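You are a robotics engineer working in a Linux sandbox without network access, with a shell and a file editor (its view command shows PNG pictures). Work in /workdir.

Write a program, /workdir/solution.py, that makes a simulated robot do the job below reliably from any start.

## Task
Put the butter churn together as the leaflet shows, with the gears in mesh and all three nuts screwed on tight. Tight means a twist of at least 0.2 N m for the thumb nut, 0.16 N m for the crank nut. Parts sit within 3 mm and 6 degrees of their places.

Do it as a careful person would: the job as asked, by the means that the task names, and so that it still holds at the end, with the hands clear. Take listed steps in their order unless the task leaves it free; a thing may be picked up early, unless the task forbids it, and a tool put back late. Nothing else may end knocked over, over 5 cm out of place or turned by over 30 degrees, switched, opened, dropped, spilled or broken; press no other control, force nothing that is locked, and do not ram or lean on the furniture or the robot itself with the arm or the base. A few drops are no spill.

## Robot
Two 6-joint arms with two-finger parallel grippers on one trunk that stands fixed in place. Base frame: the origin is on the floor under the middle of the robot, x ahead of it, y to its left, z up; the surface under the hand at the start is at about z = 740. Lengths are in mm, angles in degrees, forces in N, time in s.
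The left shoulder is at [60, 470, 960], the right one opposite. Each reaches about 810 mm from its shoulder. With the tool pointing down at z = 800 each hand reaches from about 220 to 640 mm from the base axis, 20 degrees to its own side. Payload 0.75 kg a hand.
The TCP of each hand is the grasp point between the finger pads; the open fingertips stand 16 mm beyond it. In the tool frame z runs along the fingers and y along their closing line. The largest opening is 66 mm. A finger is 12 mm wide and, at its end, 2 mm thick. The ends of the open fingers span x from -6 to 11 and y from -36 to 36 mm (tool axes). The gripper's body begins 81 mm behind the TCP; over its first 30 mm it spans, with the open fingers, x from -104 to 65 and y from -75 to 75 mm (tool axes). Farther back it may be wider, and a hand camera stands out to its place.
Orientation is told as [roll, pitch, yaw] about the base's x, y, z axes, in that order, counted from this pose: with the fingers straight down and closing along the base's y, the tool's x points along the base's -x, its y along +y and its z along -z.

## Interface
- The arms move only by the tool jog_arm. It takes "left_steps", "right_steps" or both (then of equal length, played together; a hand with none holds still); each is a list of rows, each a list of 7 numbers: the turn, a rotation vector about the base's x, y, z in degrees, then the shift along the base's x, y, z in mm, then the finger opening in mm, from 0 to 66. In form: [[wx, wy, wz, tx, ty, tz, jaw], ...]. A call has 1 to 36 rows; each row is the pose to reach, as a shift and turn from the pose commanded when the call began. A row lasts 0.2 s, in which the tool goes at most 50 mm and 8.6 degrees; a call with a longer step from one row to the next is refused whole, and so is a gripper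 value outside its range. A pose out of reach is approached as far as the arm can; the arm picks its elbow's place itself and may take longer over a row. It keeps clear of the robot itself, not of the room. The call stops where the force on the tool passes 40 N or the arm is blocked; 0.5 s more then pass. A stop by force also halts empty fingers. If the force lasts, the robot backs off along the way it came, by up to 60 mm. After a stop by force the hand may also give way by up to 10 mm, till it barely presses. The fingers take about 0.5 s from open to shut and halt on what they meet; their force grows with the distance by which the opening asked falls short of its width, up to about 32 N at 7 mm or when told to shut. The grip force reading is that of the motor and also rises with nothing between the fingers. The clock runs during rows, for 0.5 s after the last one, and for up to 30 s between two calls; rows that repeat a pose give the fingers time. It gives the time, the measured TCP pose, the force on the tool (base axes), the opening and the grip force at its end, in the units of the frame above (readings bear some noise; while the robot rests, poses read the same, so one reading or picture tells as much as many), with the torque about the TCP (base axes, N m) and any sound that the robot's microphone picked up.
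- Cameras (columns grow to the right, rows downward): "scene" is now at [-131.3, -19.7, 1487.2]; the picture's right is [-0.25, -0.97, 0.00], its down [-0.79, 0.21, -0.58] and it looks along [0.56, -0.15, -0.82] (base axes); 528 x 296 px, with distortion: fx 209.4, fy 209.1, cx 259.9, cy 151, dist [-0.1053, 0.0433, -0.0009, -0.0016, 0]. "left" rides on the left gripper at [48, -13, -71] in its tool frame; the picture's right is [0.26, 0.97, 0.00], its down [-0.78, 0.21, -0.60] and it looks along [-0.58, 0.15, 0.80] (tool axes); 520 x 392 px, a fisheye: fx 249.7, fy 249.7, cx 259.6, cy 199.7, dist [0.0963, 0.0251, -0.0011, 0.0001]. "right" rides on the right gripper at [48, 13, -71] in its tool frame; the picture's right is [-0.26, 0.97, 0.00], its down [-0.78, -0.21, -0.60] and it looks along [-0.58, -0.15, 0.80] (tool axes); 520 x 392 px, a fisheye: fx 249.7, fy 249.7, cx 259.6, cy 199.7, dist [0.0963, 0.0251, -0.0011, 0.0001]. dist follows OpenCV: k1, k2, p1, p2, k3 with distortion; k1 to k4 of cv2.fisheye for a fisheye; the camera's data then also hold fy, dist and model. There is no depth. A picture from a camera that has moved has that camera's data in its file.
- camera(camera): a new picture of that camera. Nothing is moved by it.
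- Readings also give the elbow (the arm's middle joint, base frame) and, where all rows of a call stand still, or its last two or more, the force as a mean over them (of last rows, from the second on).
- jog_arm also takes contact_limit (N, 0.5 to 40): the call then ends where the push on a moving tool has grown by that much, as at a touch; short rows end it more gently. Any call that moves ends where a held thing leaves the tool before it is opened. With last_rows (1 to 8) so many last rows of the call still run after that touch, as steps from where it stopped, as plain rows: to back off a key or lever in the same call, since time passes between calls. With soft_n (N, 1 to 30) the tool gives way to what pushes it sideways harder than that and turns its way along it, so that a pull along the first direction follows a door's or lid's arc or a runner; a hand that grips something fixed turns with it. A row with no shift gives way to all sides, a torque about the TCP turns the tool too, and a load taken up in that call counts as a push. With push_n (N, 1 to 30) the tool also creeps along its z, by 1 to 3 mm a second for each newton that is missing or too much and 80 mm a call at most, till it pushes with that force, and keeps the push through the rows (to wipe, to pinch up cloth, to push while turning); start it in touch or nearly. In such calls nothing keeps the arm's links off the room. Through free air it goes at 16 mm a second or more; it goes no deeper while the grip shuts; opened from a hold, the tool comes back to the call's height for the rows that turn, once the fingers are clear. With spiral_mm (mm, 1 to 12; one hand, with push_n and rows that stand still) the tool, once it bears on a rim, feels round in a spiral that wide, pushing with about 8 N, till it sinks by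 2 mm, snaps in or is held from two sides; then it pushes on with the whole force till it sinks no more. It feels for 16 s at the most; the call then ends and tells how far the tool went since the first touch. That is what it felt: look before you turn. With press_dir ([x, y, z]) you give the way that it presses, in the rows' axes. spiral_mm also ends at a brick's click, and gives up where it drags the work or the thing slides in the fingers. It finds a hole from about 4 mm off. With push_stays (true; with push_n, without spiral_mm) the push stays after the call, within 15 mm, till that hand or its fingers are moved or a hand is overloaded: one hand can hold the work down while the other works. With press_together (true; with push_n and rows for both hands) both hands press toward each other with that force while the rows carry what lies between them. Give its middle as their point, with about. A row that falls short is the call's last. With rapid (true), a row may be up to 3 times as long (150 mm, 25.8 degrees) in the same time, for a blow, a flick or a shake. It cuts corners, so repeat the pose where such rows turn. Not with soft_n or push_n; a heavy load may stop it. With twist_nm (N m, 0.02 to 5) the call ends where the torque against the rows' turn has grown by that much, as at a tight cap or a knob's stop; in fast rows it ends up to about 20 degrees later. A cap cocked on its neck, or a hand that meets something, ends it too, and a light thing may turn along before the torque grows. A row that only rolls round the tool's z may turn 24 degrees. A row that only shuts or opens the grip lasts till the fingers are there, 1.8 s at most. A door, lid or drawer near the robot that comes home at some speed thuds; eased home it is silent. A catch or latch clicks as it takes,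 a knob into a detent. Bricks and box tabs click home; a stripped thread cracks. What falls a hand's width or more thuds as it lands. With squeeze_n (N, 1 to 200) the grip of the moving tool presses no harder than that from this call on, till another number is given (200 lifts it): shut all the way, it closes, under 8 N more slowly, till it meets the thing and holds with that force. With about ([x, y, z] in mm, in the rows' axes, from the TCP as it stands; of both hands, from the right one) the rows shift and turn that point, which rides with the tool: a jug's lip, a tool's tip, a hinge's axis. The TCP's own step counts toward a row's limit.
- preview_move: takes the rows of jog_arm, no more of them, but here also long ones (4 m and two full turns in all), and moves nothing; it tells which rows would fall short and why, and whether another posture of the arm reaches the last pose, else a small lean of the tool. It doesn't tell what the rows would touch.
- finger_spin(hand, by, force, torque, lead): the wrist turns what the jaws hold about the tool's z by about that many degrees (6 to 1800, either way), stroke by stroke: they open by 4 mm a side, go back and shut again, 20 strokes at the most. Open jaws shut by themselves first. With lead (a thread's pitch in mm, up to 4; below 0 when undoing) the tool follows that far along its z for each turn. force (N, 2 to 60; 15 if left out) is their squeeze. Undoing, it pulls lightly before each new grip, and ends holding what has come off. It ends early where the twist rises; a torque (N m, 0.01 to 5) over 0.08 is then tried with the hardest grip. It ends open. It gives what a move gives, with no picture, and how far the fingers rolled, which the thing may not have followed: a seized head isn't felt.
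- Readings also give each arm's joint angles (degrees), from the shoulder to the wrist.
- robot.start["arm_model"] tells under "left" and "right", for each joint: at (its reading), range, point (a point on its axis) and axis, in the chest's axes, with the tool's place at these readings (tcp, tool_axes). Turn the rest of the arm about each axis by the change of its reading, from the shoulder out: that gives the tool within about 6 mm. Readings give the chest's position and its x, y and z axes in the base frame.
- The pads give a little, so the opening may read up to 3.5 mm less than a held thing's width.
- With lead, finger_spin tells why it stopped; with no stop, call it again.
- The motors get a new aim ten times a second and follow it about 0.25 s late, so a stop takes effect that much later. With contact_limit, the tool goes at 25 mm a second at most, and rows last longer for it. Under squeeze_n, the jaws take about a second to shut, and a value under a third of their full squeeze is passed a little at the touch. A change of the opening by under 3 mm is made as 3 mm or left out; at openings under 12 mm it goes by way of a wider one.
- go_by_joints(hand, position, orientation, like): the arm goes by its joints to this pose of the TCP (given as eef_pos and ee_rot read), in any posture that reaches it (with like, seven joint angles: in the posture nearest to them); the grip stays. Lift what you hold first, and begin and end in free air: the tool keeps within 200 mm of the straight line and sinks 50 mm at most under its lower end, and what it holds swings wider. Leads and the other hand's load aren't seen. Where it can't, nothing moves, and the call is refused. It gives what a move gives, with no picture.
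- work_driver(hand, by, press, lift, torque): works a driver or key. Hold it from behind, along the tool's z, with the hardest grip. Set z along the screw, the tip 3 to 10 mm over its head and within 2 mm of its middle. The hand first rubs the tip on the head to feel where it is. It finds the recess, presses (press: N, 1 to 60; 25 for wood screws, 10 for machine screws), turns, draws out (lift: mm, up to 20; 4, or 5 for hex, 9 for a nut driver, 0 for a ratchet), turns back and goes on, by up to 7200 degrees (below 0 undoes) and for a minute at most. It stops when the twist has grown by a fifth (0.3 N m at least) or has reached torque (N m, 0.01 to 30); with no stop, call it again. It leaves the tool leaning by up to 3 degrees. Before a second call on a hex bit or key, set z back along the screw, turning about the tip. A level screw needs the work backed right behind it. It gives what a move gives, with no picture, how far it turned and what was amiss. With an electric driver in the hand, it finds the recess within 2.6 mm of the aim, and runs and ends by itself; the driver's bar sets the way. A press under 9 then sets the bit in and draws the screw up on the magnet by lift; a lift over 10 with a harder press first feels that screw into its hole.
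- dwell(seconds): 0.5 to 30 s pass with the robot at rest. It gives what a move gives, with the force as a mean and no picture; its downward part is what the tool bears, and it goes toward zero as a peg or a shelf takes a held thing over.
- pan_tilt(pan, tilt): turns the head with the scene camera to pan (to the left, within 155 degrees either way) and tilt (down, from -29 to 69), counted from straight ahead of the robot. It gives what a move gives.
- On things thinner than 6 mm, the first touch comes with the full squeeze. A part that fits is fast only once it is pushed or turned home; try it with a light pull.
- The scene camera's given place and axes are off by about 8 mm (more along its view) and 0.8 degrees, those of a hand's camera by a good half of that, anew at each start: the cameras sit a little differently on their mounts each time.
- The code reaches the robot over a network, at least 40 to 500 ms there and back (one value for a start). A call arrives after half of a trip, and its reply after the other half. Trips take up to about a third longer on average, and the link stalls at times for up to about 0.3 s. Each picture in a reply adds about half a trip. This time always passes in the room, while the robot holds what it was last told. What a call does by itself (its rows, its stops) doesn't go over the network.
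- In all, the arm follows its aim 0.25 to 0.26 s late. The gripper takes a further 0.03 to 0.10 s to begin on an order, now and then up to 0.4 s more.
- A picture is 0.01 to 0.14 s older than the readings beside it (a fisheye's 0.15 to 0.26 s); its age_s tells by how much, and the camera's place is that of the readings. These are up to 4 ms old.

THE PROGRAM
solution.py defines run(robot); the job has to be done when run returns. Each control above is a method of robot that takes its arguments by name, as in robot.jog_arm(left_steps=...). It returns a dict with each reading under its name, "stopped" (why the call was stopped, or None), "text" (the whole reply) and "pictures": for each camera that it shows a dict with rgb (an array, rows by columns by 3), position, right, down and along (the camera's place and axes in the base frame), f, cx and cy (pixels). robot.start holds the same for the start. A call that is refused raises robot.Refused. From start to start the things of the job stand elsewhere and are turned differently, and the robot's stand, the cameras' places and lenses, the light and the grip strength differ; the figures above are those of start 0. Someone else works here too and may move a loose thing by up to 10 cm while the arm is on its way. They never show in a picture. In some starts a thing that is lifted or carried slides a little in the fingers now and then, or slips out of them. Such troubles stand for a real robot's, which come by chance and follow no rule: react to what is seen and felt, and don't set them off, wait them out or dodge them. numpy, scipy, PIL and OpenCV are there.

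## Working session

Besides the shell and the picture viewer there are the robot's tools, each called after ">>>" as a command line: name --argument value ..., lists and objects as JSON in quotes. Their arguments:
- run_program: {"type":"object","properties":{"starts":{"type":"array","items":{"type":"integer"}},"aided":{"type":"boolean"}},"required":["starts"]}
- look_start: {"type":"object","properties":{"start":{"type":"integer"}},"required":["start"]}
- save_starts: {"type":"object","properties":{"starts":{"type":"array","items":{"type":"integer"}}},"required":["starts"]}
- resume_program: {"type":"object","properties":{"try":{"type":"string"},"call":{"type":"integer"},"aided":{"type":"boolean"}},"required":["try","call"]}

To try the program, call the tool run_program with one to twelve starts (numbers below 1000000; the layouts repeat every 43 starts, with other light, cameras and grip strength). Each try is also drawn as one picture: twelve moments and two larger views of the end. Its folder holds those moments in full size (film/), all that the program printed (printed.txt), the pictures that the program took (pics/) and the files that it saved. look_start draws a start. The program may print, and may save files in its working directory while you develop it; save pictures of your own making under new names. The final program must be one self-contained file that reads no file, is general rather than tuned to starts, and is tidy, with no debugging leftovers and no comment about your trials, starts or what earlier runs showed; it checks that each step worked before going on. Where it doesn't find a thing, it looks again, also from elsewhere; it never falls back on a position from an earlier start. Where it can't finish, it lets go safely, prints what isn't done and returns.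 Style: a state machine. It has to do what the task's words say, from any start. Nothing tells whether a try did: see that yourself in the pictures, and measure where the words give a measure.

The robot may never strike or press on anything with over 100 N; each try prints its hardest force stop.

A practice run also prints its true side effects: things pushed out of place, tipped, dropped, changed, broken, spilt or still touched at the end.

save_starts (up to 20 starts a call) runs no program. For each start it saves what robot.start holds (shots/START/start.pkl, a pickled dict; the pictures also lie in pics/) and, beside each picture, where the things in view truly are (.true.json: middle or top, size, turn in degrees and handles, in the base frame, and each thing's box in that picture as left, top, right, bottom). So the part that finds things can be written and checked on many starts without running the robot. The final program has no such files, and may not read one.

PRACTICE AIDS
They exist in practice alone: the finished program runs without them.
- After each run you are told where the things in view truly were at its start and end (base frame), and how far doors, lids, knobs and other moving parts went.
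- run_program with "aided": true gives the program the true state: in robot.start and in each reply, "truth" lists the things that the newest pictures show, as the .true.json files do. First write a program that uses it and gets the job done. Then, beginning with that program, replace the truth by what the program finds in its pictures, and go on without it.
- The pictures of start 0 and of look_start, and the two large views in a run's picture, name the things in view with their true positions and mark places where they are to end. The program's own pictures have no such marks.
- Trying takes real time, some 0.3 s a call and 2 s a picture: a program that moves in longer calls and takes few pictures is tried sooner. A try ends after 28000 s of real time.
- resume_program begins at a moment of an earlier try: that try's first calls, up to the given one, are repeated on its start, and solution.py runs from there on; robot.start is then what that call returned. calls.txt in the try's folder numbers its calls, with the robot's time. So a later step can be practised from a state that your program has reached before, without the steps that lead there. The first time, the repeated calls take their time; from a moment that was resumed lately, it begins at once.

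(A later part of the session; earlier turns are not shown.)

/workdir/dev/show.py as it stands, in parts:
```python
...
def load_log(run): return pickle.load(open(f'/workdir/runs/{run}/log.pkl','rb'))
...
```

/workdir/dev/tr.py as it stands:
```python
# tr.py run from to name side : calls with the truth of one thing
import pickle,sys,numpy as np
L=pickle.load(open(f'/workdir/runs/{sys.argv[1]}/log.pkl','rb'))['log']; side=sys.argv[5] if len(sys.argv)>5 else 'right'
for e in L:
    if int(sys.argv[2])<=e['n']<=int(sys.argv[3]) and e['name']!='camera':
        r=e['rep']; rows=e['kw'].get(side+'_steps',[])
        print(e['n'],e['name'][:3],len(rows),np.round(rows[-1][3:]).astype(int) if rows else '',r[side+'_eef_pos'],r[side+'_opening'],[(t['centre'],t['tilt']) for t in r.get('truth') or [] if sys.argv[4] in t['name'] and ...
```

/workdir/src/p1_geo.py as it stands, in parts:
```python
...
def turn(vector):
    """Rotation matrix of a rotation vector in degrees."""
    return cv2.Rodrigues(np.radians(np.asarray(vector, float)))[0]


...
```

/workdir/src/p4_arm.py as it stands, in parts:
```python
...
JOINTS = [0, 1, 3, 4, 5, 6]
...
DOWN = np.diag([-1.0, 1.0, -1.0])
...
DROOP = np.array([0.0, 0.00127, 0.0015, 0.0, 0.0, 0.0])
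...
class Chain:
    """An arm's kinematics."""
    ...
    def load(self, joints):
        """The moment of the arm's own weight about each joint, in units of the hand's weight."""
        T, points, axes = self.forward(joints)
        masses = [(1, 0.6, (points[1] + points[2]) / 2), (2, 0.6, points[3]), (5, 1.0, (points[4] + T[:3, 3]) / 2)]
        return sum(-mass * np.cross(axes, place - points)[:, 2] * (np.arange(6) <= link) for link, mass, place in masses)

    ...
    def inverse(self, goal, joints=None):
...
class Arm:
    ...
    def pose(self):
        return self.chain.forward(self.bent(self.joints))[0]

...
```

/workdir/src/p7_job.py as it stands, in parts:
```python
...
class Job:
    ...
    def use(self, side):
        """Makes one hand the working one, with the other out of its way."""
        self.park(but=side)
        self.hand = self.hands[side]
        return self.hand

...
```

```bash
cd /workdir; awk '/find small gear/{f=1} f' runs/028_start10/out.txt | head -24 | cut -c1-170; cd dev; python3 - <<'E'
from lib import *
from show import load_log
L=load_log('028_start10')
for e in L['log']:
    if 455<=e['n']<=474 and e['name']!='camera':
        r=e['rep']; rows=e['kw'].get('right_steps',[])
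        print(e['n'],len(rows),np.round(rows[-1],1) if rows else '',r['right_eef_pos'],r['right_ee_rot'],r['right_joint angles'],r['right_ft_force'],r['stopped'])
E
```

```text
== 455 find small gear t=923.8 real=1505
  457 see small gear 0.64/482/1.25 by [-1.6  4.3 -1.1  0.   0.   1.1] err [ 1.8  1.2 -1.1] -0.3
  457 see large gear 0.81/560/1.61 by [-2.4  4.   0.5 -0.2  0.2  0.5] err [1.3 1.3 0.5] -0.5
== 457 pick small gear t=927.9 real=1508
  grasp right small gear at [ 539. -106.  746.] cost 1.5 lean 9 j5 -34 room 8.1 stretch 576
  459 see small gear 0.61/454/1.39 by [ 0.3  3.3 -0.1 -0.   0.  -0.1] err [ 2.   4.5 -0.1] -0.4
  461 see small gear 0.63/428/1.64 by [-0.2  0.5  0.6 -0.  -0.   0.6] err [1.9 5.  0.6] 0.2
  470 settle 8 UNSETTLED [ 1.   0.4  5.5  0.3 -0.6 -0. ]
  471 clasp small gear 25.8 (17.9) force 32.7
pick: the fingers closed to 26 mm, not on the small gear
== 471 recover small gear t=949.0 real=1517
  472 slide  gap  F [-0.  0. -5.] []
  476 slide  gap  F [ 2.  2. -4.] []
== 476 aim small gear t=958.2 real=1522
  478 see frame 0.76/124/2.01 by [-0.5  0.1 -1.2 -0.1 -0.1  0.1] err [3.  1.8 0.6] -0.5
  478 see paddle 0.69/112/0.97 by [-2.   0.4  1.3 -0.1  1.   4.7] err [1.9 4.2 1.9] 1.9
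  478 see bridge 0.79/438/2.18 by [ 0.5 -0.4  0.4 -0.2 -0.3 -0.7] err [2.3 1.3 0.9] -1.0
== 478 find small gear t=961.6 real=1525
  480 see small gear 0.67/479/1.31 by [-0.4 -5.3 -0.7 -0.   0.  -0.9] err [ 1.6  1.6 -0.1] -0.6
  480 see large gear 0.79/530/1.54 by [ 0.2  0.1  0.  -0.1  0.2 -0.1] err [1.5 1.4 0. ] -0.6
== 480 pick small gear t=965.8 real=1529
  grasp right small gear at [ 539. -107.  746.] cost 1.2 lean 9 j5 -17 room 5.9 stretch 572
  482 see small gear 0.66/452/1.49 by [ 0.2  2.6  0.6 -0.   0.   0.6] err [1.9 4.3 0.6] -0.0
  484 see small gear 0.01/431/0.00 BAD by [ 2.  -2.8  0.7 -0.  -0.1  0.3] err [36.9 80.5  1.3] -0.8
456 11 [  1.4  -0.9 -25.6 225.1 -94.1 -37.7  66. ] [513.9, -133.1, 917.7] [-1.9, -1.7, 37.0] [37.2, 46.8, 0.0, 44.1, -1.9, 87.4, 0.3] [-12.6, -9.4, -2.8] None
458 8 [  4.8  -4.3  31.4  24.3  17.7 -76.7  36. ] [535.5, -117.7, 841.5] [-1.3, -8.2, 68.2] [35.4, 51.4, 0.0, 50.4, 3.6, 70.7, -33.7] [-7.5, -4.9, 1.4] None
460 6 [ -0.2   0.3  -0.3   0.3  13.2 -43.4  36. ] [538.2, -111.2, 796.2] [-1.1, -8.1, 67.6] [35.8, 56.6, 0.0, 49.1, 3.6, 67.0, -33.0] [-12.8, -9.9, 1.3] None
462 6 [ -0.   -0.6   1.7   2.8   7.2 -19.   36. ] [541.9, -102.9, 777.5] [-1.6, -8.1, 69.0] [36.3, 60.4, 0.0, 45.3, 3.3, 66.7, -33.8] [-12.5, -10.2, 2.3] None
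463 2 [-0.6  1.4 -0.6 -3.1 -3.5 -9.7 36. ] [538.5, -104.8, 768.2] [-0.6, -7.0, 68.9] [36.3, 61.6, 0.0, 44.7, 3.5, 67.5, -33.8] [-13.0, -11.4, 1.9] None
464 2 [-0.1 -0.1  0.   0.3 -0.3  2.1 36. ] [538.2, -104.9, 768.1] [-0.5, -6.8, 68.9] [36.3, 61.8, 0.0, 44.3, 3.5, 68.0, -33.8] [-9.5, -6.9, 1.8] None
465 3 [ 0.8 -1.  -0.5  1.6  1.1  7.  36. ] [538.8, -104.5, 763.2] [-0.9, -7.4, 68.5] [36.3, 61.7, 0.0, 45.4, 3.5, 66.2, -33.4] [16.5, 11.7, -3.6] None
466 2 [ 0.1 -0.2  0.1  1.8  1.5  5.8 36. ] [537.5, -105.3, 765.2] [-0.5, -6.8, 68.5] [36.3, 61.7, 0.0, 44.9, 3.5, 67.4, -33.4] [-2.3, -2.4, -3.1] None
467 2 [-0.1 -0.1  0.5 -1.2 -1.  -3.3 36. ] [538.9, -104.0, 765.8] [-0.8, -7.3, 68.8] [36.3, 61.7, 0.0, 45.0, 3.5, 66.8, -33.6] [14.5, 10.2, -4.4] None
468 3 [-0.1  0.3 -0.2  1.2  1.   3.4 36. ] [538.6, -104.2, 770.1] [-0.6, -6.9, 68.8] [36.3, 61.7, 0.0, 44.1, 3.4, 68.2, -33.6] [-5.0, -4.0, -3.3] None
469 2 [ -1.3   1.7   0.   -5.3  -3.9 -19.2  36. ] [536.6, -105.7, 764.8] [-0.1, -6.1, 68.8] [36.3, 62.4, 0.0, 43.7, 3.4, 68.8, -33.6] [-7.9, -6.1, 2.7] None
470 3 [ 1.2 -1.7 -0.1  3.5  2.4 13.4 36. ] [537.9, -104.6, 763.5] [-0.7, -7.1, 68.8] [36.3, 61.8, 0.0, 45.3, 3.4, 66.6, -33.6] [15.5, 11.4, -3.6] None
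471 3 [0. 0. 0. 0. 0. 0. 0.] [537.2, -105.2, 763.3] [-0.6, -7.0, 68.8] [36.3, 61.6, 0.0, 45.5, 3.5, 66.7, -33.6] [6.9, 4.3, -0.1] None
472 0  [537.3, -105.1, 763.8] [-0.7, -7.0, 68.8] [36.3, 61.6, 0.0, 45.5, 3.4, 66.7, -33.6] [5.5, 4.5, -0.2] None
473 2 [-0.6  0.8  0.1 -1.1 -0.6 -8.5  0. ] [536.8, -105.6, 764.7] [-0.6, -6.7, 68.8] [36.4, 61.6, 0.0, 45.3, 3.3, 67.1, -33.6] [-12.1, -8.3, 0.1] None
474 3 [ 0.   0.   0.   0.   0.   0.  45.8] [537.0, -106.0, 764.7] [-0.7, -6.7, 68.9] [36.4, 61.6, 0.0, 45.3, 3.2, 67.1, -33.6] [3.1, 1.4, -0.5] None
```

```bash
cd /workdir/dev; cat > cq.py <<'E'
# command minus reading, per joint: cq.py run from to side
from lib import *
from show import load_log
def cmd_track(run, side):
    L=load_log(run); st=L['start']; ch=Chain(st['arm_model'][side], np.array(st['chest position'])); C=None; out=[]; q=None
    for e in L['log']:
        r=e['rep']
        if side+'_eef_pos' not in r or e['name']=='camera': continue
        T=pose(r[side+'_eef_pos'],Rotation.from_euler('xyz',r[side+'_ee_rot'],degrees=True).as_matrix()@DOWN)
        q0=q; q=ch.inverse(T,np.array(r[side+'_joint angles'])[JOINTS])
        if e['name']=='go_by_joints' and e['kw']['hand']==side: C=pose(e['kw']['position'],Rotation.from_euler('xyz',e['kw']['orientation'],degrees=True).as_matrix()@DOWN)
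        elif side+'_steps' in e['kw']:
            if C is not None: w=e['kw'][side+'_steps'][-1]; C=pose(C[:3,3]+w[3:6],turn(w[:3])@C[:3,:3])
        else: continue
        if r['stopped']: C=None
        if C is not None and q0 is not None: c=ch.inverse(C,q); out.append(dict(n=e['n'],q=q,dq=q-q0,c=c,s=c-q+DROOP*ch.load(q),load=ch.load(q),rows=len(e['kw'].get(side+'_steps',[])),open=r[side+'_opening'],z=T[2,3]))
    return out
if __name__=='__main__':
    for o in cmd_track(sys.argv[1],sys.argv[4] if len(sys.argv)>4 else 'right'):
        if int(sys.argv[2])<=o['n']<=int(sys.argv[3]): print(o['n'],o['rows'],'dq',np.round(o['dq'],2),'slack',np.round(o['s'],2),round(o['z'],1))
E
python3 cq.py 028_start10 455 472; python3 cq.py 028_start3 568 581; grep -c UNSETTLED ../runs/028_start*/out.txt; grep -h UNSETTLED ../runs/028_start*/out.txt | cut -c1-70 | awk 'NR%3==0' | head -40
```

```text
456 11 dq [-25.02  18.52 -26.54  -0.09   5.74   0.41] slack [-0.45  0.14  0.52  0.4  -0.34 -0.22] 917.7
458 8 dq [ -1.84   4.64   6.24   5.42 -16.77 -33.98] slack [-0.32  0.89 -0.62  0.21  0.13 -0.3 ] 841.5
460 6 dq [ 0.36  5.15 -1.15  0.08 -3.85  0.69] slack [ 0.4   1.29 -1.81 -0.03  1.04  0.23] 796.2
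462 6 dq [ 0.53  3.83 -3.92 -0.33 -0.14 -0.72] slack [ 0.31  0.71 -0.54  0.14  0.23 -0.29] 777.5
463 2 dq [-0.04  1.2  -0.67  0.24  0.94 -0.08] slack [ 0.14  0.42  0.08  0.27 -0.11  0.09] 768.2
464 2 dq [ 0.02  0.16 -0.31 -0.04  0.38  0.04] slack [ 0.12  0.06  0.39  0.16 -0.29  0.05] 768.1
465 3 dq [ 0.02 -0.1   1.23 -0.02 -1.88  0.37] slack [ 0.1  -1.19  0.58  0.19  0.25  0.1 ] 763.2
466 2 dq [ 0.    0.09 -0.64 -0.01  1.27  0.03] slack [ 0.1  -1.25  0.05  0.2  -0.12 -0.03] 765.2
467 2 dq [ 0.01 -0.06  0.04  0.06 -0.55 -0.31] slack [ 0.09 -1.43  1.14  0.13 -0.47 -0.33] 765.8
468 3 dq [ 0.02 -0.04 -0.81 -0.08  1.29  0.09] slack [ 0.07 -0.87  0.22  0.22 -0.31 -0.09] 770.1
469 2 dq [-0.    0.73 -0.49 -0.02  0.7  -0.01] slack [ 0.07  0.2   0.71  0.24 -0.68 -0.07] 764.8
470 3 dq [ 0.   -0.6   1.55  0.08 -2.12 -0.07] slack [ 0.07 -1.31  0.91  0.16 -0.34 -0.  ] 763.5
471 3 dq [-0.02 -0.13  0.28  0.04 -0.02 -0.04] slack [ 0.09 -1.18  0.63  0.12 -0.33  0.04] 763.3
568 6 dq [ 0.24 11.71 -2.35  0.18 -9.77  0.02] slack [ 0.43  0.25 -0.01  0.12 -0.31  0.11] 839.5
570 6 dq [ 0.19  4.12  1.68  0.11 -5.5  -1.05] slack [ 0.28  0.25  0.91  0.18 -0.35 -0.6 ] 797.0
572 6 dq [-0.02  2.47  0.43  0.49 -2.1  -0.49] slack [ 0.2   0.41  0.5  -0.23 -0.49 -0.2 ] 774.3
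573 2 dq [ 0.    0.35  0.12 -0.5  -1.67 -0.01] slack [ 0.18  0.59  0.26 -0.34 -0.05 -0.12] 770.8
574 2 dq [-0.02  0.3  -0.1  -0.12  0.3  -0.15] slack [ 0.2   0.37  0.36 -0.23 -0.07  0.03] 768.7
575 2 dq [0.01 0.01 0.05 0.   0.14 0.41] slack [ 0.19 -1.    0.31 -0.03 -0.1   0.43] 768.4
576 2 dq [ 0.02 -0.04 -0.02 -0.25 -0.14  0.17] slack [ 0.17 -1.13  0.33  0.22 -0.11 -0.3 ] 768.8
577 2 dq [-0.   -0.23  0.05  0.37 -0.13 -0.02] slack [ 0.17 -0.96  0.28  0.01  0.02 -0.28] 770.5
578 2 dq [-0.02  0.01  0.01 -0.13 -0.12 -0.04] slack [ 0.18 -0.26  0.27 -0.21  0.24 -0.24] 770.4
579 2 dq [ 0.   -0.04  0.07 -0.   -0.04  0.  ] slack [ 0.18 -0.23  0.2  -0.03  0.26 -0.24] 770.4
580 2 dq [ 0.01 -0.01  0.03  0.   -0.01  0.01] slack [ 0.18 -0.21  0.17 -0.03  0.18 -0.25] 770.4
581 3 dq [ 0.03  0.03 -0.1   0.01  0.57  0.02] slack [ 0.15 -0.24  0.27 -0.03 -0.4  -0.27] 770.6
../runs/028_start0/out.txt:6
../runs/028_start10/out.txt:8
../runs/028_start11/out.txt:4
../runs/028_start12/out.txt:5
../runs/028_start2/out.txt:2
../runs/028_start3/out.txt:5
../runs/028_start4/out.txt:8
../runs/028_start5/out.txt:3
../runs/028_start6/out.txt:3
../runs/028_start7/out.txt:1
../runs/028_start8/out.txt:19
../runs/028_start9/out.txt:2
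  191 settle 3 UNSETTLED [-0.2  0.6 -3.2  0.1  0.2  0.3]
  669 settle 4 UNSETTLED [-0.3  0.5  1.4  0.3 -0.3 -0.1]
  143 settle 8 UNSETTLED [-0.8 -0.3 -0.   0.4  0.3  0.3]
  355 settle 8 UNSETTLED [-1.4  1.1 -7.1 -0.1  0.3  0.4]
  70 settle 8 UNSETTLED [ 0.6 -1.5  4.5 -0.6 -0.5 -0.2]
  559 settle 8 UNSETTLED [-0.1 -0.1  0.7  0.6 -0.5 -0.2]
  217 settle 8 UNSETTLED [-0.1  0.3 -0.1  0.4  0.5  0.6]
  114 settle 8 UNSETTLED [ 1.1  0.2  0.6 -0.3 -0.3 -0.5]
  248 settle 8 UNSETTLED [-1.  -0.6  0.   0.1 -0.  -0.3]
  580 settle 8 UNSETTLED [-0.7 -0.3 -0.6 -0.2  0.7 -0.1]
  222 settle 8 UNSETTLED [ 0.5  0.2 -0.9  0.6  0.4  0. ]
  465 settle 8 UNSETTLED [ 0.3 -0.5 -1.2  0.2  0.1  0. ]
  59 settle 8 UNSETTLED [ 0.2  0.1  2.  -0.3  0.2  0. ]
  77 settle 8 UNSETTLED [-0.6 -0.3 -0.3  0.1  0.6 -0.4]
  173 settle 4 UNSETTLED [ 1.3  0.5  2.  -0.1 -0.  -0.2]
  160 settle 4 UNSETTLED [-1.5  0.9 -1.3  0.3  0.  -0.3]
  423 settle 3 UNSETTLED [ 0.4  0.9  0.9  0.2  0.3 -0.1]
  462 settle 8 UNSETTLED [ 0.6  0.3  1.2  0.3 -0.2  0.1]
  502 settle 8 UNSETTLED [ 0.4  0.8  0.8  0.5 -0.  -0.1]
  573 settle 8 UNSETTLED [ 0.5 -2.4  1.  -1.1  1.5 -0.5]
  785 settle 8 UNSETTLED [ 0.1 -0.1 -0.4 -1.   0.1  0.1]
  120 settle 3 UNSETTLED [-1.4  0.   1.6  0.2 -0.  -0.6]
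```

```bash
cd /workdir/dev; cat > cq2.py <<'E'
from cq import *
import matplotlib; matplotlib.use('Agg')
E
python3 -c "import matplotlib" 2>&1; cat plot.py | head -30; cat > cq2.py <<'E'
from cq import *
R={}
for s in (0,2,3,4,5,6,7,8,9,10,11,12):
    for side in ('left','right'):
        R[s,side]=cmd_track(f'028_start{s}',side)
pickle.dump(R,open('cq.pkl','wb'))
E
time python3 cq2.py; python3 - <<'E'
import pickle,numpy as np
np.set_printoptions(suppress=True,linewidth=200,precision=2)
R=pickle.load(open('cq.pkl','rb'))
for j in (1,2,4):
  print('joint',j)
  for lo,hi in ((30,46),(46,52),(52,60),(60,80),(80,140)):
    o=[x for v in R.values() for x in v if lo<=x['q'][2]<hi and x['rows']>=5 and x['open']>30]
    P=np.array([x['s'][j] for x in o if x['dq'][j]>1]); M=np.array([x['s'][j] for x in o if x['dq'][j]<-1])
    f=lambda a:(len(a),np.round(np.percentile(a,[2,16,50,84,98]),2)) if len(a)>3 else ''
    print(lo,hi,f(P),f(M))
E
```

```text
Traceback (most recent call last):
  File "<string>", line 1, in <module>
    import matplotlib
ModuleNotFoundError: No module named 'matplotlib'
import numpy as np
from PIL import Image, ImageDraw
def plots(panels,out,cols=3,w=520,h=300):
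    W=Image.new('RGB',(w*cols,h*((len(panels)+cols-1)//cols)),'white'); d=ImageDraw.Draw(W)
    for k,(title,series) in enumerate(panels):
        X=np.concatenate([np.asarray(s[0],float) for s in series]);Y=np.concatenate([np.asarray(s[1],float) for s in series])
        x0,x1,y0,y1=X.min(),X.max()+1e-9,Y.min(),Y.max()+1e-9; ox,oy=w*(k%cols),h*(k//cols)
        f=lambda x,y:(ox+45+(x-x0)/(x1-x0)*(w-60),oy+h-25-(y-y0)/(y1-y0)*(h-45))
        for t in np.linspace(0,1,5):
            y=y0+t*(y1-y0); d.line([f(x0,y),f(x1,y)],fill=(225,)*3); d.text((ox+2,f(x0,y)[1]-5),f'{y:.2f}',fill='black')
            x=x0+t*(x1-x0); d.text((f(x,y0)[0]-12,oy+h-18),f'{x:.1f}',fill='black')
        d.text((ox+60,oy+3),title,fill='black')
        for s,c in zip(series,['blue','red','green','orange','purple','black','cyan','magenta']*4):
            pts=[f(x,y) for x,y in zip(s[0],s[1])]
            if len(s)>2 and len(pts)>1: d.line(pts,fill=c)
            for x,y in pts: d.ellipse((x-1.5,y-1.5,x+1.5,y+1.5),fill=c)
    W.save(out)
joint 1
30 46 (75, array([-1.13,  0.15,  0.52,  0.77,  1.19])) (4, array([-1.4 , -1.26, -1.04, -0.55, -0.18]))
46 52 (116, array([-0.61,  0.38,  0.61,  0.86,  1.12])) (14, array([-2.41, -1.42, -1.06, -0.8 ,  0.3 ]))
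52 60 (99, array([-0.68,  0.28,  0.63,  0.89,  1.35])) (18, array([-1.41, -1.32, -0.84,  0.63,  1.02]))
60 80 (191, array([-0.51,  0.26,  0.56,  0.74,  0.97])) (117, array([-1.59, -1.05, -0.82,  0.36,  0.79]))
80 140 (204, array([-0.56,  0.25,  0.44,  0.65,  0.82])) (355, array([-1.1 , -0.83, -0.54, -0.16,  0.68]))
joint 2
30 46 (4, array([-1.24, -0.48,  0.56,  1.41,  2.03])) (86, array([-1.45, -0.75, -0.3 ,  0.35,  1.03]))
46 52 (27, array([-0.94, -0.55,  0.31,  1.15,  2.11])) (106, array([-1.57, -0.92, -0.43, -0.03,  0.96]))
52 60 (24, array([-1.48, -0.51,  0.1 ,  0.59,  1.26])) (90, array([-1.85, -1.13, -0.47,  0.01,  0.59]))
60 80 (144, array([-0.8 , -0.25,  0.3 ,  0.72,  1.22])) (164, array([-1.43, -0.76, -0.42, -0.02,  0.49]))
80 140 (368, array([-0.59, -0.06,  0.39,  0.68,  1.01])) (166, array([-0.88, -0.52, -0.36, -0.16,  0.04]))
joint 4
30 46 (77, array([-0.78, -0.36, -0.05,  0.26,  0.86])) (13, array([-1.15, -0.88, -0.33,  0.04,  1.71]))
46 52 (94, array([-0.9 , -0.28,  0.08,  0.31,  0.67])) (33, array([-1.28, -0.58, -0.11,  0.22,  0.67]))
52 60 (60, array([-0.52, -0.16,  0.13,  0.51,  0.81])) (52, array([-0.75, -0.35,  0.06,  0.36,  0.77]))
60 80 (108, array([-0.46, -0.25,  0.05,  0.38,  1.18])) (227, array([-0.83, -0.46, -0.13,  0.2 ,  0.53]))
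80 140 (193, array([-0.34, -0.1 ,  0.08,  0.29,  0.53])) (375, array([-0.72, -0.4 , -0.1 ,  0.15,  0.44]))
real	0m27.855s
user	0m27.780s
sys	0m0.208s
```

```bash
cd /workdir/dev; grep UNSETTLED ../runs/028_start*/out.txt | python3 -c "
import sys,re,numpy as np
for l in sys.stdin:
    v=np.array(re.search(r'\[(.*)\]',l).group(1).split(),float)
    if abs(v[2])>2.4 or np.hypot(*v[:2])>1.8: print(l.strip()[12:].replace('/out.txt',''))
"
```

```text
start0:  154 settle 3 UNSETTLED [-1.4  2.   2.9  0.3  0.5  0.5]
start0:  191 settle 3 UNSETTLED [-0.2  0.6 -3.2  0.1  0.2  0.3]
start10:  178 settle 8 UNSETTLED [-2.2  0.  -3.5  0.5  0.5 -0.2]
start10:  355 settle 8 UNSETTLED [-1.4  1.1 -7.1 -0.1  0.3  0.4]
start10:  470 settle 8 UNSETTLED [ 1.   0.4  5.5  0.3 -0.6 -0. ]
start11:  70 settle 8 UNSETTLED [ 0.6 -1.5  4.5 -0.6 -0.5 -0.2]
start3:  120 settle 3 UNSETTLED [-1.4  0.6 -2.5  0.5  0.2 -0.4]
start4:  196 settle 4 UNSETTLED [-0.8  0.4  3.2 -0.1 -0.1 -0.1]
start4:  260 settle 8 UNSETTLED [ 1.6  0.9  0.3  0.5 -0.5  0.6]
start8:  147 settle 8 UNSETTLED [-1.9  1.4 -1.4  0.   0.9  0.2]
start8:  429 settle 4 UNSETTLED [ 1.5  0.4  4.5  0.4 -0.   0.2]
start8:  453 settle 8 UNSETTLED [ 1.4 -1.7  2.2 -0.7 -1.3  0.1]
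start8:  474 settle 8 UNSETTLED [ 1.9 -2.5 -1.2 -2.1 -1.8 -0.1]
start8:  493 settle 8 UNSETTLED [ 1.4 -2.6  0.2 -1.8 -1.2 -0.1]
start8:  542 settle 8 UNSETTLED [ 7.1  4.2 10.7  3.9 -4.6  0.1]
start8:  551 settle 8 UNSETTLED [24.9 -7.   6.4  1.1 -1.7 -2. ]
start8:  573 settle 8 UNSETTLED [ 0.5 -2.4  1.  -1.1  1.5 -0.5]
```

```bash
cd /workdir/dev; python3 cq.py 028_start10 343 357; echo; python3 cq.py 028_start10 166 179 left; echo; python3 cq.py 028_start11 58 71; sed -n '/^== 3[34][0-9] find second/,/put_on second/p' ../runs/028_start10/out.txt | cut -c1-140; awk '/put_on second/{f=1} f' ../runs/028_start8/out.txt | head -75 | cut -c1-160
```

```text
343 6 dq [-0.01 12.3  -6.38  0.25 -6.05 15.16] slack [-0.14  0.52 -0.52  0.19 -0.02 -0.  ] 831.1
345 5 dq [-0.01  3.04  2.04  0.36 -5.2  -0.75] slack [-0.08  0.5   0.57  0.06  0.1  -0.15] 790.1
347 6 dq [-0.03  1.72  0.63 -0.19 -2.19  0.38] slack [ 0.08  0.96  0.11 -0.18  0.01  0.26] 769.7
348 2 dq [ 0.03  0.    0.04 -0.08 -0.32  0.16] slack [ 0.12  1.65  0.1   0.67 -0.59 -0.27] 769.5
349 2 dq [ 0.    0.07 -0.13  0.    0.07  0.  ] slack [ 0.11  1.57  0.24  0.63 -0.75 -0.27] 769.5
350 2 dq [-0.    0.03 -0.06  0.    0.03 -0.  ] slack [ 0.12  1.6   0.3   0.62 -0.65 -0.26] 769.5
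351 2 dq [ 0.    0.07 -0.14  0.    0.07  0.1 ] slack [ 0.11  1.56  0.44  0.63 -0.67 -0.37] 769.5
352 2 dq [ 0.01  0.04 -0.08  0.    0.04  0.01] slack [ 0.1   1.59  0.52  0.61 -0.58 -0.37] 769.5
353 2 dq [-0.    0.03 -0.06  0.    0.03 -0.  ] slack [ 0.11  1.6   0.58  0.59 -0.53 -0.37] 769.5
354 2 dq [-0.04  0.   -0.    0.1  -0.02 -0.07] slack [ 0.14  1.63  0.59  0.5  -0.45 -0.3 ] 769.5
355 2 dq [0. 0. 0. 0. 0. 0.] slack [ 0.14  1.63  0.59  0.61 -0.45 -0.3 ] 769.5
356 3 dq [-0.25  0.09 -0.18 -0.03 -0.01 -0.14] slack [ 0.39  1.54  0.78  0.63 -0.44 -0.16] 769.5
357 7 dq [ 0.13 -2.28 -1.79  0.32  5.14 -0.17] slack [ 0.26 -1.42 -0.06  0.31 -0.1   0.01] 801.6

166 6 dq [ -0.13   2.86  11.71   0.07 -24.6   -0.46] slack [-0.24  0.06  1.53 -0.04 -0.62 -0.07] 836.7
168 5 dq [-0.12  4.52 -0.32  0.1  -4.38  0.41] slack [-0.18  0.26  0.31 -0.24 -0.75  0.3 ] 798.2
170 6 dq [-0.    3.1  -1.02 -0.32 -2.21 -0.24] slack [-0.14  0.29  0.2  -0.15 -0.76 -0.16] 775.2
171 2 dq [-0.02  0.29 -0.01  0.05 -0.98 -0.02] slack [ 0.08  0.66  0.58  0.24 -0.51  0.15] 773.1
172 2 dq [-0.01  0.05 -0.06  0.11  0.02  0.01] slack [ 0.09  0.81  0.64  0.26 -0.09  0.14] 772.9
173 2 dq [-0.07 -0.01  0.02  0.29  0.   -0.26] slack [0.16 0.85 0.63 0.02 0.05 0.41] 772.9
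174 2 dq [ 0.01  0.   -0.   -0.03  0.    0.12] slack [0.16 0.84 0.64 0.26 0.03 0.29] 772.9
175 2 dq [-0.04  0.   -0.01  0.14  0.01 -0.13] slack [0.19 0.84 0.65 0.14 0.02 0.42] 772.9
176 2 dq [ 0.02  0.01 -0.01 -0.03  0.01  0.14] slack [0.18 0.84 0.66 0.3  0.02 0.28] 772.9
177 2 dq [-0.05  0.04 -0.12  0.14  0.19 -0.14] slack [ 0.22  0.8   0.79  0.1  -0.15  0.43] 773.0
178 2 dq [-0.    0.01  0.   -0.   -0.01  0.  ] slack [0.22 0.84 0.79 0.26 0.03 0.43] 772.9
179 3 dq [-0.05 -0.02  0.06  0.11 -0.13  0.08] slack [0.28 0.87 0.73 0.16 0.16 0.35] 772.9

71 17 dq [  7.65  62.65 -46.     8.04 -48.17 -65.63] slack [-0.28  0.35 -0.01 -0.11 -0.54 -0.19] 890.1
== 340 find second thumb nut t=697.0 real=1341
  342 see second thumb nut 0.92/186/2.61 by [ 0.6  0.1  0.4 -0.2  0.1 -0. ] err [1.7 0.1 0.4]
  342 see small gear 0.69/425/1.33 by [ 0.4  0.2 -2.1 -0.2  0.  -0.1] err [ 2.4  1.9 -2.1] -0.3
== 342 pick second thumb nut t=702.5 real=1344
  grasp right second thumb nut at [ 615. -315.  746.] cost 4.5 lean 0 j5 15 room 1.7 stretch 576
  344 see second thumb nut 0.84/184/2.60 by [-0.1  1.6  0.2  0.1  0.  -0. ] err [1.6 1.7 0.2]
  346 see second thumb nut 0.82/182/2.45 by [ 0.7  0.4  0.   0.  -0.   0. ] err [2.3 2.1 0.3]
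  355 settle 8 UNSETTLED [-1.4  1.1 -7.1 -0.1  0.3  0.4]
  356 clasp second thumb nut 26.2 (26.5) force 33.3
  358 see second thumb nut* 0.80/132/2.16 by [ 2.9 -1.6  0.7  0.3  0.7  0.5] err [1.6 1.8 1.1] tilt 3
  358 see second thumb nut* 0.81/131/2.16 by [ 2.9 -1.6  0.7  0.3  0.7  0.5] err [1.6 1.8 1.1] tilt 3
== 358 put_on second thumb nut t=724.4 real=1367
== 415 put_on second thumb nut t=708.1 real=1261
  seat (22.1,64.3,140.7 yaw -160.0 tilt 0.0) held [  0.2   0.2 -20.8   2.1  -2.6 -16.2]
  419 see second thumb nut* 0.84/123/1.99 by [-0.6 -0.4  0.6 -3.   2.6 -0. ] err [-3.2  3.7  1.8] tilt 4
  419 see bridge 0.80/142/1.80 by [-0.9 -0.5  2.8  0.1  0.1 -0.5] err [-2.4  3.6  0.7] 0.8
  423 settle 3 UNSETTLED [ 0.4  0.9  0.9  0.2  0.3 -0.1]
  424 see second thumb nut* 0.72/122/1.82 by [-0.6 -0.4  0.6 -2.9  2.6 -0.3] err [-3.8  3.2  1.8]
  424 see bridge 0.78/191/1.80 by [ 0.2  0.   0.2  0.1 -0.2 -0.1] err [-2.2  3.6  0.8] 0.7
  429 settle 4 UNSETTLED [ 1.5  0.4  4.5  0.4 -0.   0.2]
  430 see second thumb nut* 0.77/121/1.90 by [-0.6 -0.4  0.4 -3.   2.9 -0.2] err [-3.6  3.8  0.3]
  430 see bridge 0.75/169/1.60 by [-0.2 -0.2 -0.   0.1 -0.3 -0.2] err [-2.4  3.4  0.8] 0.5
  431 dip [ 1.5  0.1 -6.2] gap [-0.4 -1.3 -6.9  0.1  0.7 -0.2] F [ -6. -10.   4.] []
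  432 see second thumb nut* 0.75/122/1.88 by [-0.6 -0.4  0.5 -2.7  2.8 -0.2] err [-3.7  3.1  0.7]
  432 see bridge 0.71/151/1.61 by [ 0.4  0.   0.1  0.3 -0.1  0.1] err [-3.   3.4  0.9] 0.6
  433 peck [-0.1 -1.   0. ] gap [-0.1 -1.2 -6.8  0.8  0.9 -0.1] F [-6. -9.  2.] []
  434 see second thumb nut* 0.74/121/1.87 by [-0.7 -0.4  0.5 -3.   3.1 -0.2] err [-3.6  3.1  0.8]
  434 see bridge 0.72/155/1.64 by [-0.1 -0.1  0.2  0.  -0.3 -0.1] err [-3.1  3.3  1.1] 0.4
  435 peck [-0.2 -1.1  0. ] gap [-0.2 -1.  -6.7  0.2  1.  -0.3] F [-3. -3.  5.] []
  436 see second thumb nut* 0.77/120/1.89 by [-1.2 -0.6  0.8 -3.6  3.2 -0.2] err [-3.3  3.2  0.9]
  436 see bridge 0.75/155/1.67 by [ 0.2 -0.  -0.2  0.2 -0.3 -0.1] err [-3.   3.3  0.9] 0.3
  437 peck [-0.2 -1.2  0. ] gap [-0.1  3.1 -7.4  0.6  0.7 -0.2] F [-4. -8.  6.] []
  438 see second thumb nut* 0.76/121/1.85 by [-1.  -0.6  0.6 -3.3  2.9 -0.2] err [-3.6  3.5  1.2]
  438 see bridge 0.73/196/1.62 by [-0.3  0.  -0.3 -0.  -0.2 -0.1] err [-3.2  3.3  0.7] 0.2
  439 peck [-0.1  2.6 -0. ] gap [-0.5 -1.5 -7.1 -0.3  0.7 -0.3] F [-1. -2.  6.] []
  440 see second thumb nut* 0.74/121/1.86 by [-1.  -0.6  0.6 -3.1  2.9 -0.2] err [-3.2  3.2  0.5]
  440 see bridge 0.74/154/1.63 by [ 0.5  0.1  0.2  0.2 -0.3  0.1] err [-2.7  3.4  0.8] 0.3
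  441 peck [-0.1 -1.1  0. ] gap [-0.3 -1.2 -6.8  0.4  0.7 -0.4] F [ -6. -10.   3.] []
  442 see second thumb nut* 0.76/120/1.90 by [-1.1 -0.6  0.7 -3.5  3.2 -0.1] err [-2.9  3.1  0.7]
  442 see bridge 0.76/155/1.66 by [ 0.1 -0.1 -0.   0.3 -0.3 -0.1] err [-2.6  3.3  0.8] 0.2
  443 roll 306 j5 158 twist -0.082 dz -2.05 open 26.2 
== 443 screw second thumb nut t=760.1 real=1312
  453 settle 8 UNSETTLED [ 1.4 -1.7  2.2 -0.7 -1.3  0.1]
  462 settle 8 UNSETTLED [ 0.6  0.3  1.2  0.3 -0.2  0.1]
  463 clasp second thumb nut 27.0 (26.5) force 22.9
  464 roll 303 j5 145 twist -0.094 dz -0.77 open 27.0 
  474 settle 8 UNSETTLED [ 1.9 -2.5 -1.2 -2.1 -1.8 -0.1]
  481 settle 6  [-0.2 -0.1  1.3  0.4  0.3 -0.1]
  482 clasp second thumb nut 27.0 (26.5) force 23.0
  483 roll 302 j5 145 twist -0.107 dz -0.35 open 27.0 
  493 settle 8 UNSETTLED [ 1.4 -2.6  0.2 -1.8 -1.2 -0.1]
  502 settle 8 UNSETTLED [ 0.4  0.8  0.8  0.5 -0.  -0.1]
  503 clasp second thumb nut 27.0 (26.5) force 22.6
  504 roll 303 j5 145 twist -0.091 dz -0.95 open 27.0 
  511 clasp second thumb nut 27.0 (26.5) force 23.1
  512 roll 303 j5 145 twist -0.119 dz -0.84 open 27.0 
  521 settle 6  [ 0.3  0.1  1.3  0.5 -0.1 -0.2]
  522 clasp second thumb nut 27.0 (26.5) force 23.6
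  523 roll 302 j5 145 twist -0.100 dz -0.65 open 27.0 
  530 settle 4  [ 0.6  0.7  1.2  0.6 -0.7 -0.3]
  531 clasp second thumb nut 26.8 (26.5) force 22.8
  532 roll 170 j5 12 twist -0.103 dz -0.31 open 26.5 
  542 settle 8 UNSETTLED [ 7.1  4.2 10.7  3.9 -4.6  0.1]
  551 settle 8 UNSETTLED [24.9 -7.   6.4  1.1 -1.7 -2. ]
  552 clasp second thumb nut 0.0 (26.5) force 16.9
screw: the fingers closed to 0 mm, not on the second thumb nut
== 552 recover second thumb nut t=919.2 real=1403
  553 slide  gap  F [-0. -0. -4.] []
  557 slide  gap  F [-5. -8. -4.] []
== 557 resume second thumb nut t=927.0 real=1408
  559 see bridge 0.14/101/0.00 BAD by [-9.2  5.6 -0.5  0.1  0.2 -1.5] err [ -3.2 -14.    0.3] 15.7
  559 see bridge 0.79/120/2.10 by [-11.5  21.9  -2.5  -0.1   0.  -16.3] err [-3.2  2.4 -1.7] 0.9
== 561 screw second thumb nut t=937.4 real=1413
  573 settle 8 UNSETTLED [ 0.5 -2.4  1.  -1.1  1.5 -0.5]
  574 clasp second thumb nut 26.5 (26.5) force 22.7
  595 wrench 0.25 idle -0.10 from 1984 to 2058 open 24.5: 8 10 4 7 16 30 35 28 33 35 32 28 18 14 15 23 19 16 20 29 29
== 598 inspect second thumb nut t=978.8 real=1447
  599 see bridge 0.84/250/2.16 by [-0.6  0.2  2.  -0.  -0.4  0.5] err [-2.7  2.7  0.3] 0.4
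  599 see second thumb nut 0.78/178/2.28 by [-0.4  1.1 -0.4  0.5  0.2 -0. ] err [-3.5  3.2 -0.3]
== 599 aim small gear t=978.8 real=1449
  601 see frame 0.75/69/1.79 by [ 1.7  1.   0.9 -0.  -0.1  1.9] err [-2.3  2.1  1.2] 0.4
  601 see paddle 0.56/75/1.02 by [  0.8   1.1   0.3   0.1  -0.4 -13.5] err [-1.9  0.6  1.4] -11.5
  601 see bridge 0.78/441/2.22 by [-2.2 -0.9 -0.7 -0.1  0.4 -1.7] err [-2.6  2.8  0.4] 0.6
== 601 find small gear t=983.5 real=1452
  603 see small gear 0.66/489/1.27 by [-1.7 -1.1  1.1 -0.  -0.   0.4] err [-1.1  5.   1.1] 0.4
== 603 pick small gear t=987.2 real=1454
  grasp right small gear at [ 537. -157.  746.] cost 0.0 lean 0 j5 -3 room 6.8 stretch 573
```

```bash
cd /workdir/dev; python3 tr.py 028_start8 425 556 "thumb" | cut -c1-190 | awk 'NR<=12 || NR%5==0'; python3 - <<'E'
from show import *
L=load_log('028_start8')
for e in L['log']:
    if e['n'] in (360,419,432,443,464,504,532,542,551,559):
        print(e['n'],[(t['name'][-6:],t['centre'],t['yaw'],t['tilt']) for t in e['rep'].get('truth') or [] if t['name'] in('churn bridge','churn frame')])
E
```

```text
425 jog 4 [ -1  -1 -33   0] [325.3, 6.3, 916.7] 26.2 [([325.0, 9.0, 905.0], 1), ([308.0, -117.0, 888.0], 0)]  
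426 jog 2 [ 1  2 -2  0] [326.4, 5.6, 909.4] 26.2 [([326.0, 8.0, 897.0], 2), ([308.0, -117.0, 888.0], 0)]  
427 jog 2 [-1  0 11  0] [325.6, 7.4, 909.6] 26.2 [([325.0, 10.0, 897.0], 1), ([308.0, -117.0, 888.0], 0)]  
428 jog 2 [ 1 -2  1  0] [326.4, 5.2, 909.7] 26.2 [([326.0, 8.0, 898.0], 1), ([308.0, -117.0, 888.0], 0)]  
429 jog 3 [ 0  0 -1  0] [324.4, 5.9, 909.4] 26.2 [([324.0, 8.0, 897.0], 1), ([308.0, -117.0, 888.0], 0)]  
431 jog 6 [  3   0 -21   0] [326.1, 7.2, 907.7] 26.2 [([326.0, 10.0, 895.0], 0), ([308.0, -117.0, 888.0], 0)]  
433 jog 11 [ 0 -1  0  0] [326.1, 7.2, 907.8] 26.2 [([326.0, 10.0, 895.0], 0), ([308.0, -117.0, 888.0], 0)]  
435 jog 11 [ 0 -1  0  0] [326.0, 6.9, 907.6] 26.2 [([326.0, 10.0, 895.0], 0), ([308.0, -117.0, 888.0], 0)]  
437 jog 11 [ 0 -1  0  0] [325.9, 2.6, 908.1] 26.2 [([326.0, 5.0, 896.0], 1), ([308.0, -117.0, 888.0], 0)]  
439 jog 11 [0 2 0 0] [326.3, 7.0, 907.4] 26.2 [([326.0, 10.0, 895.0], 0), ([308.0, -117.0, 888.0], 0)]  
441 jog 11 [ 0 -1  0  0] [326.5, 6.9, 907.5] 26.2 [([326.0, 10.0, 895.0], 0), ([308.0, -117.0, 888.0], 0)]  
443 jog 27 [0 0 0 0] [327.1, 6.5, 905.5] 26.2 [([326.0, 10.0, 894.0], 0), ([308.0, -117.0, 888.0], 0)]  
446 jog 2 [ 0  0  9 40] [325.0, 8.4, 904.2] 40.2 [([326.0, 10.0, 894.0], 0), ([308.0, -117.0, 888.0], 0)]  
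451 jog 2 [ 0  0  0 40] [326.0, 8.9, 906.1] 40.2 [([326.0, 10.0, 894.0], 0), ([308.0, -117.0, 888.0], 0)]  
456 jog 3 [-1  0 -3 40] [327.1, 8.0, 904.7] 40.2 [([326.0, 10.0, 894.0], 0), ([308.0, -117.0, 888.0], 0)]  
461 jog 2 [-1  1  1 40] [326.6, 6.7, 906.6] 40.2 [([326.0, 10.0, 894.0], 0), ([308.0, -117.0, 888.0], 0)]  
466 jog 3 [ 0  0  0 40] [326.7, 8.8, 906.4] 40.0 [([326.0, 10.0, 893.0], 0), ([308.0, -117.0, 888.0], 0)]  
471 jog 2 [ 0  0  0 40] [325.6, 10.0, 908.1] 40.0 [([326.0, 10.0, 893.0], 0), ([308.0, -117.0, 888.0], 0)]  
476 jog 3 [-4 -2  2 40] [326.0, 6.8, 903.4] 40.0 [([326.0, 10.0, 893.0], 0), ([308.0, -117.0, 888.0], 0)]  
481 jog 2 [ 0  0  0 40] [327.3, 7.3, 905.8] 40.0 [([326.0, 10.0, 893.0], 0), ([308.0, -117.0, 888.0], 0)]  
486 jog 2 [ 0 -1  0 40] [326.4, 8.5, 903.4] 40.0 [([326.0, 10.0, 892.0], 0), ([308.0, -117.0, 888.0], 0)]  
491 jog 2 [ 0  0  0 40] [326.0, 9.4, 905.9] 40.0 [([326.0, 10.0, 892.0], 0), ([308.0, -117.0, 888.0], 0)]  
496 jog 2 [-1  1 -1 40] [326.0, 6.8, 903.7] 40.0 [([326.0, 10.0, 892.0], 0), ([308.0, -117.0, 888.0], 0)]  
501 jog 2 [ 1 -1 -9 40] [327.3, 8.5, 905.5] 40.0 [([326.0, 10.0, 892.0], 0), ([308.0, -117.0, 888.0], 0)]  
506 jog 3 [ 0  0  0 40] [326.5, 7.7, 902.7] 40.0 [([326.0, 10.0, 891.0], 0), ([308.0, -117.0, 888.0], 0)]  
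511 jog 3 [0 0 0 0] [327.0, 6.8, 903.9] 27.0 [([326.0, 10.0, 891.0], 0), ([308.0, -117.0, 888.0], 0)]  
516 jog 3 [-2  0  5 40] [326.3, 8.2, 899.8] 40.2 [([326.0, 10.0, 890.0], 0), ([308.0, -117.0, 888.0], 0)]  
521 jog 2 [-2 -1 -1 40] [326.9, 7.1, 902.7] 40.2 [([326.0, 10.0, 890.0], 0), ([308.0, -117.0, 888.0], 0)]  
526 jog 15 [ 0  0  0 40] [326.1, 8.2, 893.2] 40.0 [([326.0, 10.0, 889.0], 0), ([308.0, -117.0, 888.0], 0)]  
531 jog 3 [0 0 0 0] [326.7, 6.5, 901.8] 26.8 [([326.0, 10.0, 889.0], 0), ([308.0, -117.0, 888.0], 0)]  
536 jog 4 [ 3  0  4 40] [324.0, 8.2, 909.7] 39.5 [([326.0, 10.0, 889.0], 0), ([308.0, -117.0, 888.0], 0)]  
541 jog 4 [ 3  1  4 40] [324.5, 7.9, 907.8] 39.5 [([326.0, 10.0, 889.0], 0), ([308.0, -117.0, 888.0], 0)]  
546 jog 2 [ 0  1  1 40] [298.0, 12.8, 892.7] 39.0 [([334.0, 12.0, 890.0], 3), ([306.0, -113.0, 890.0], 3)]  
551 jog 2 [ 0  0  0 40] [300.3, 12.6, 894.1] 39.2 [([336.0, 11.0, 890.0], 3), ([307.0, -113.0, 890.0], 3)]  
556 jog 7 [ 1  0 53 20] [306.7, 12.7, 944.2] 20.0 [([334.0, 22.0, 889.0], 0), ([281.0, -94.0, 888.0], 0)]  
360 [(' frame', [295.0, -51.0, 814.0], -98.0, 0), ('bridge', [285.0, -49.0, 895.0], -98.0, 0)]
419 [(' frame', [295.0, -50.0, 814.0], -98.0, 0), ('bridge', [285.0, -49.0, 895.0], -98.0, 0)]
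432 [(' frame', [295.0, -50.0, 814.0], -98.0, 0), ('bridge', [286.0, -49.0, 895.0], -98.0, 0)]
443 [(' frame', [295.0, -51.0, 814.0], -98.0, 0), ('bridge', [286.0, -49.0, 895.0], -98.0, 0)]
464 [(' frame', [295.0, -51.0, 814.0], -98.0, 0), ('bridge', [286.0, -49.0, 895.0], -98.0, 0)]
504 [(' frame', [295.0, -51.0, 814.0], -98.0, 0), ('bridge', [286.0, -49.0, 895.0], -98.0, 0)]
532 [(' frame', [295.0, -51.0, 814.0], -98.0, 0), ('bridge', [286.0, -49.0, 895.0], -98.0, 0)]
542 [(' frame', [295.0, -51.0, 814.0], -98.0, 0), ('bridge', [286.0, -49.0, 895.0], -98.0, 0)]
551 [(' frame', [296.0, -45.0, 818.0], -103.0, 3), ('bridge', [291.0, -43.0, 899.0], -103.0, 3)]
559 [(' frame', [287.0, -27.0, 814.0], -115.0, 0), ('bridge', [279.0, -22.0, 895.0], -115.0, 0)]
```

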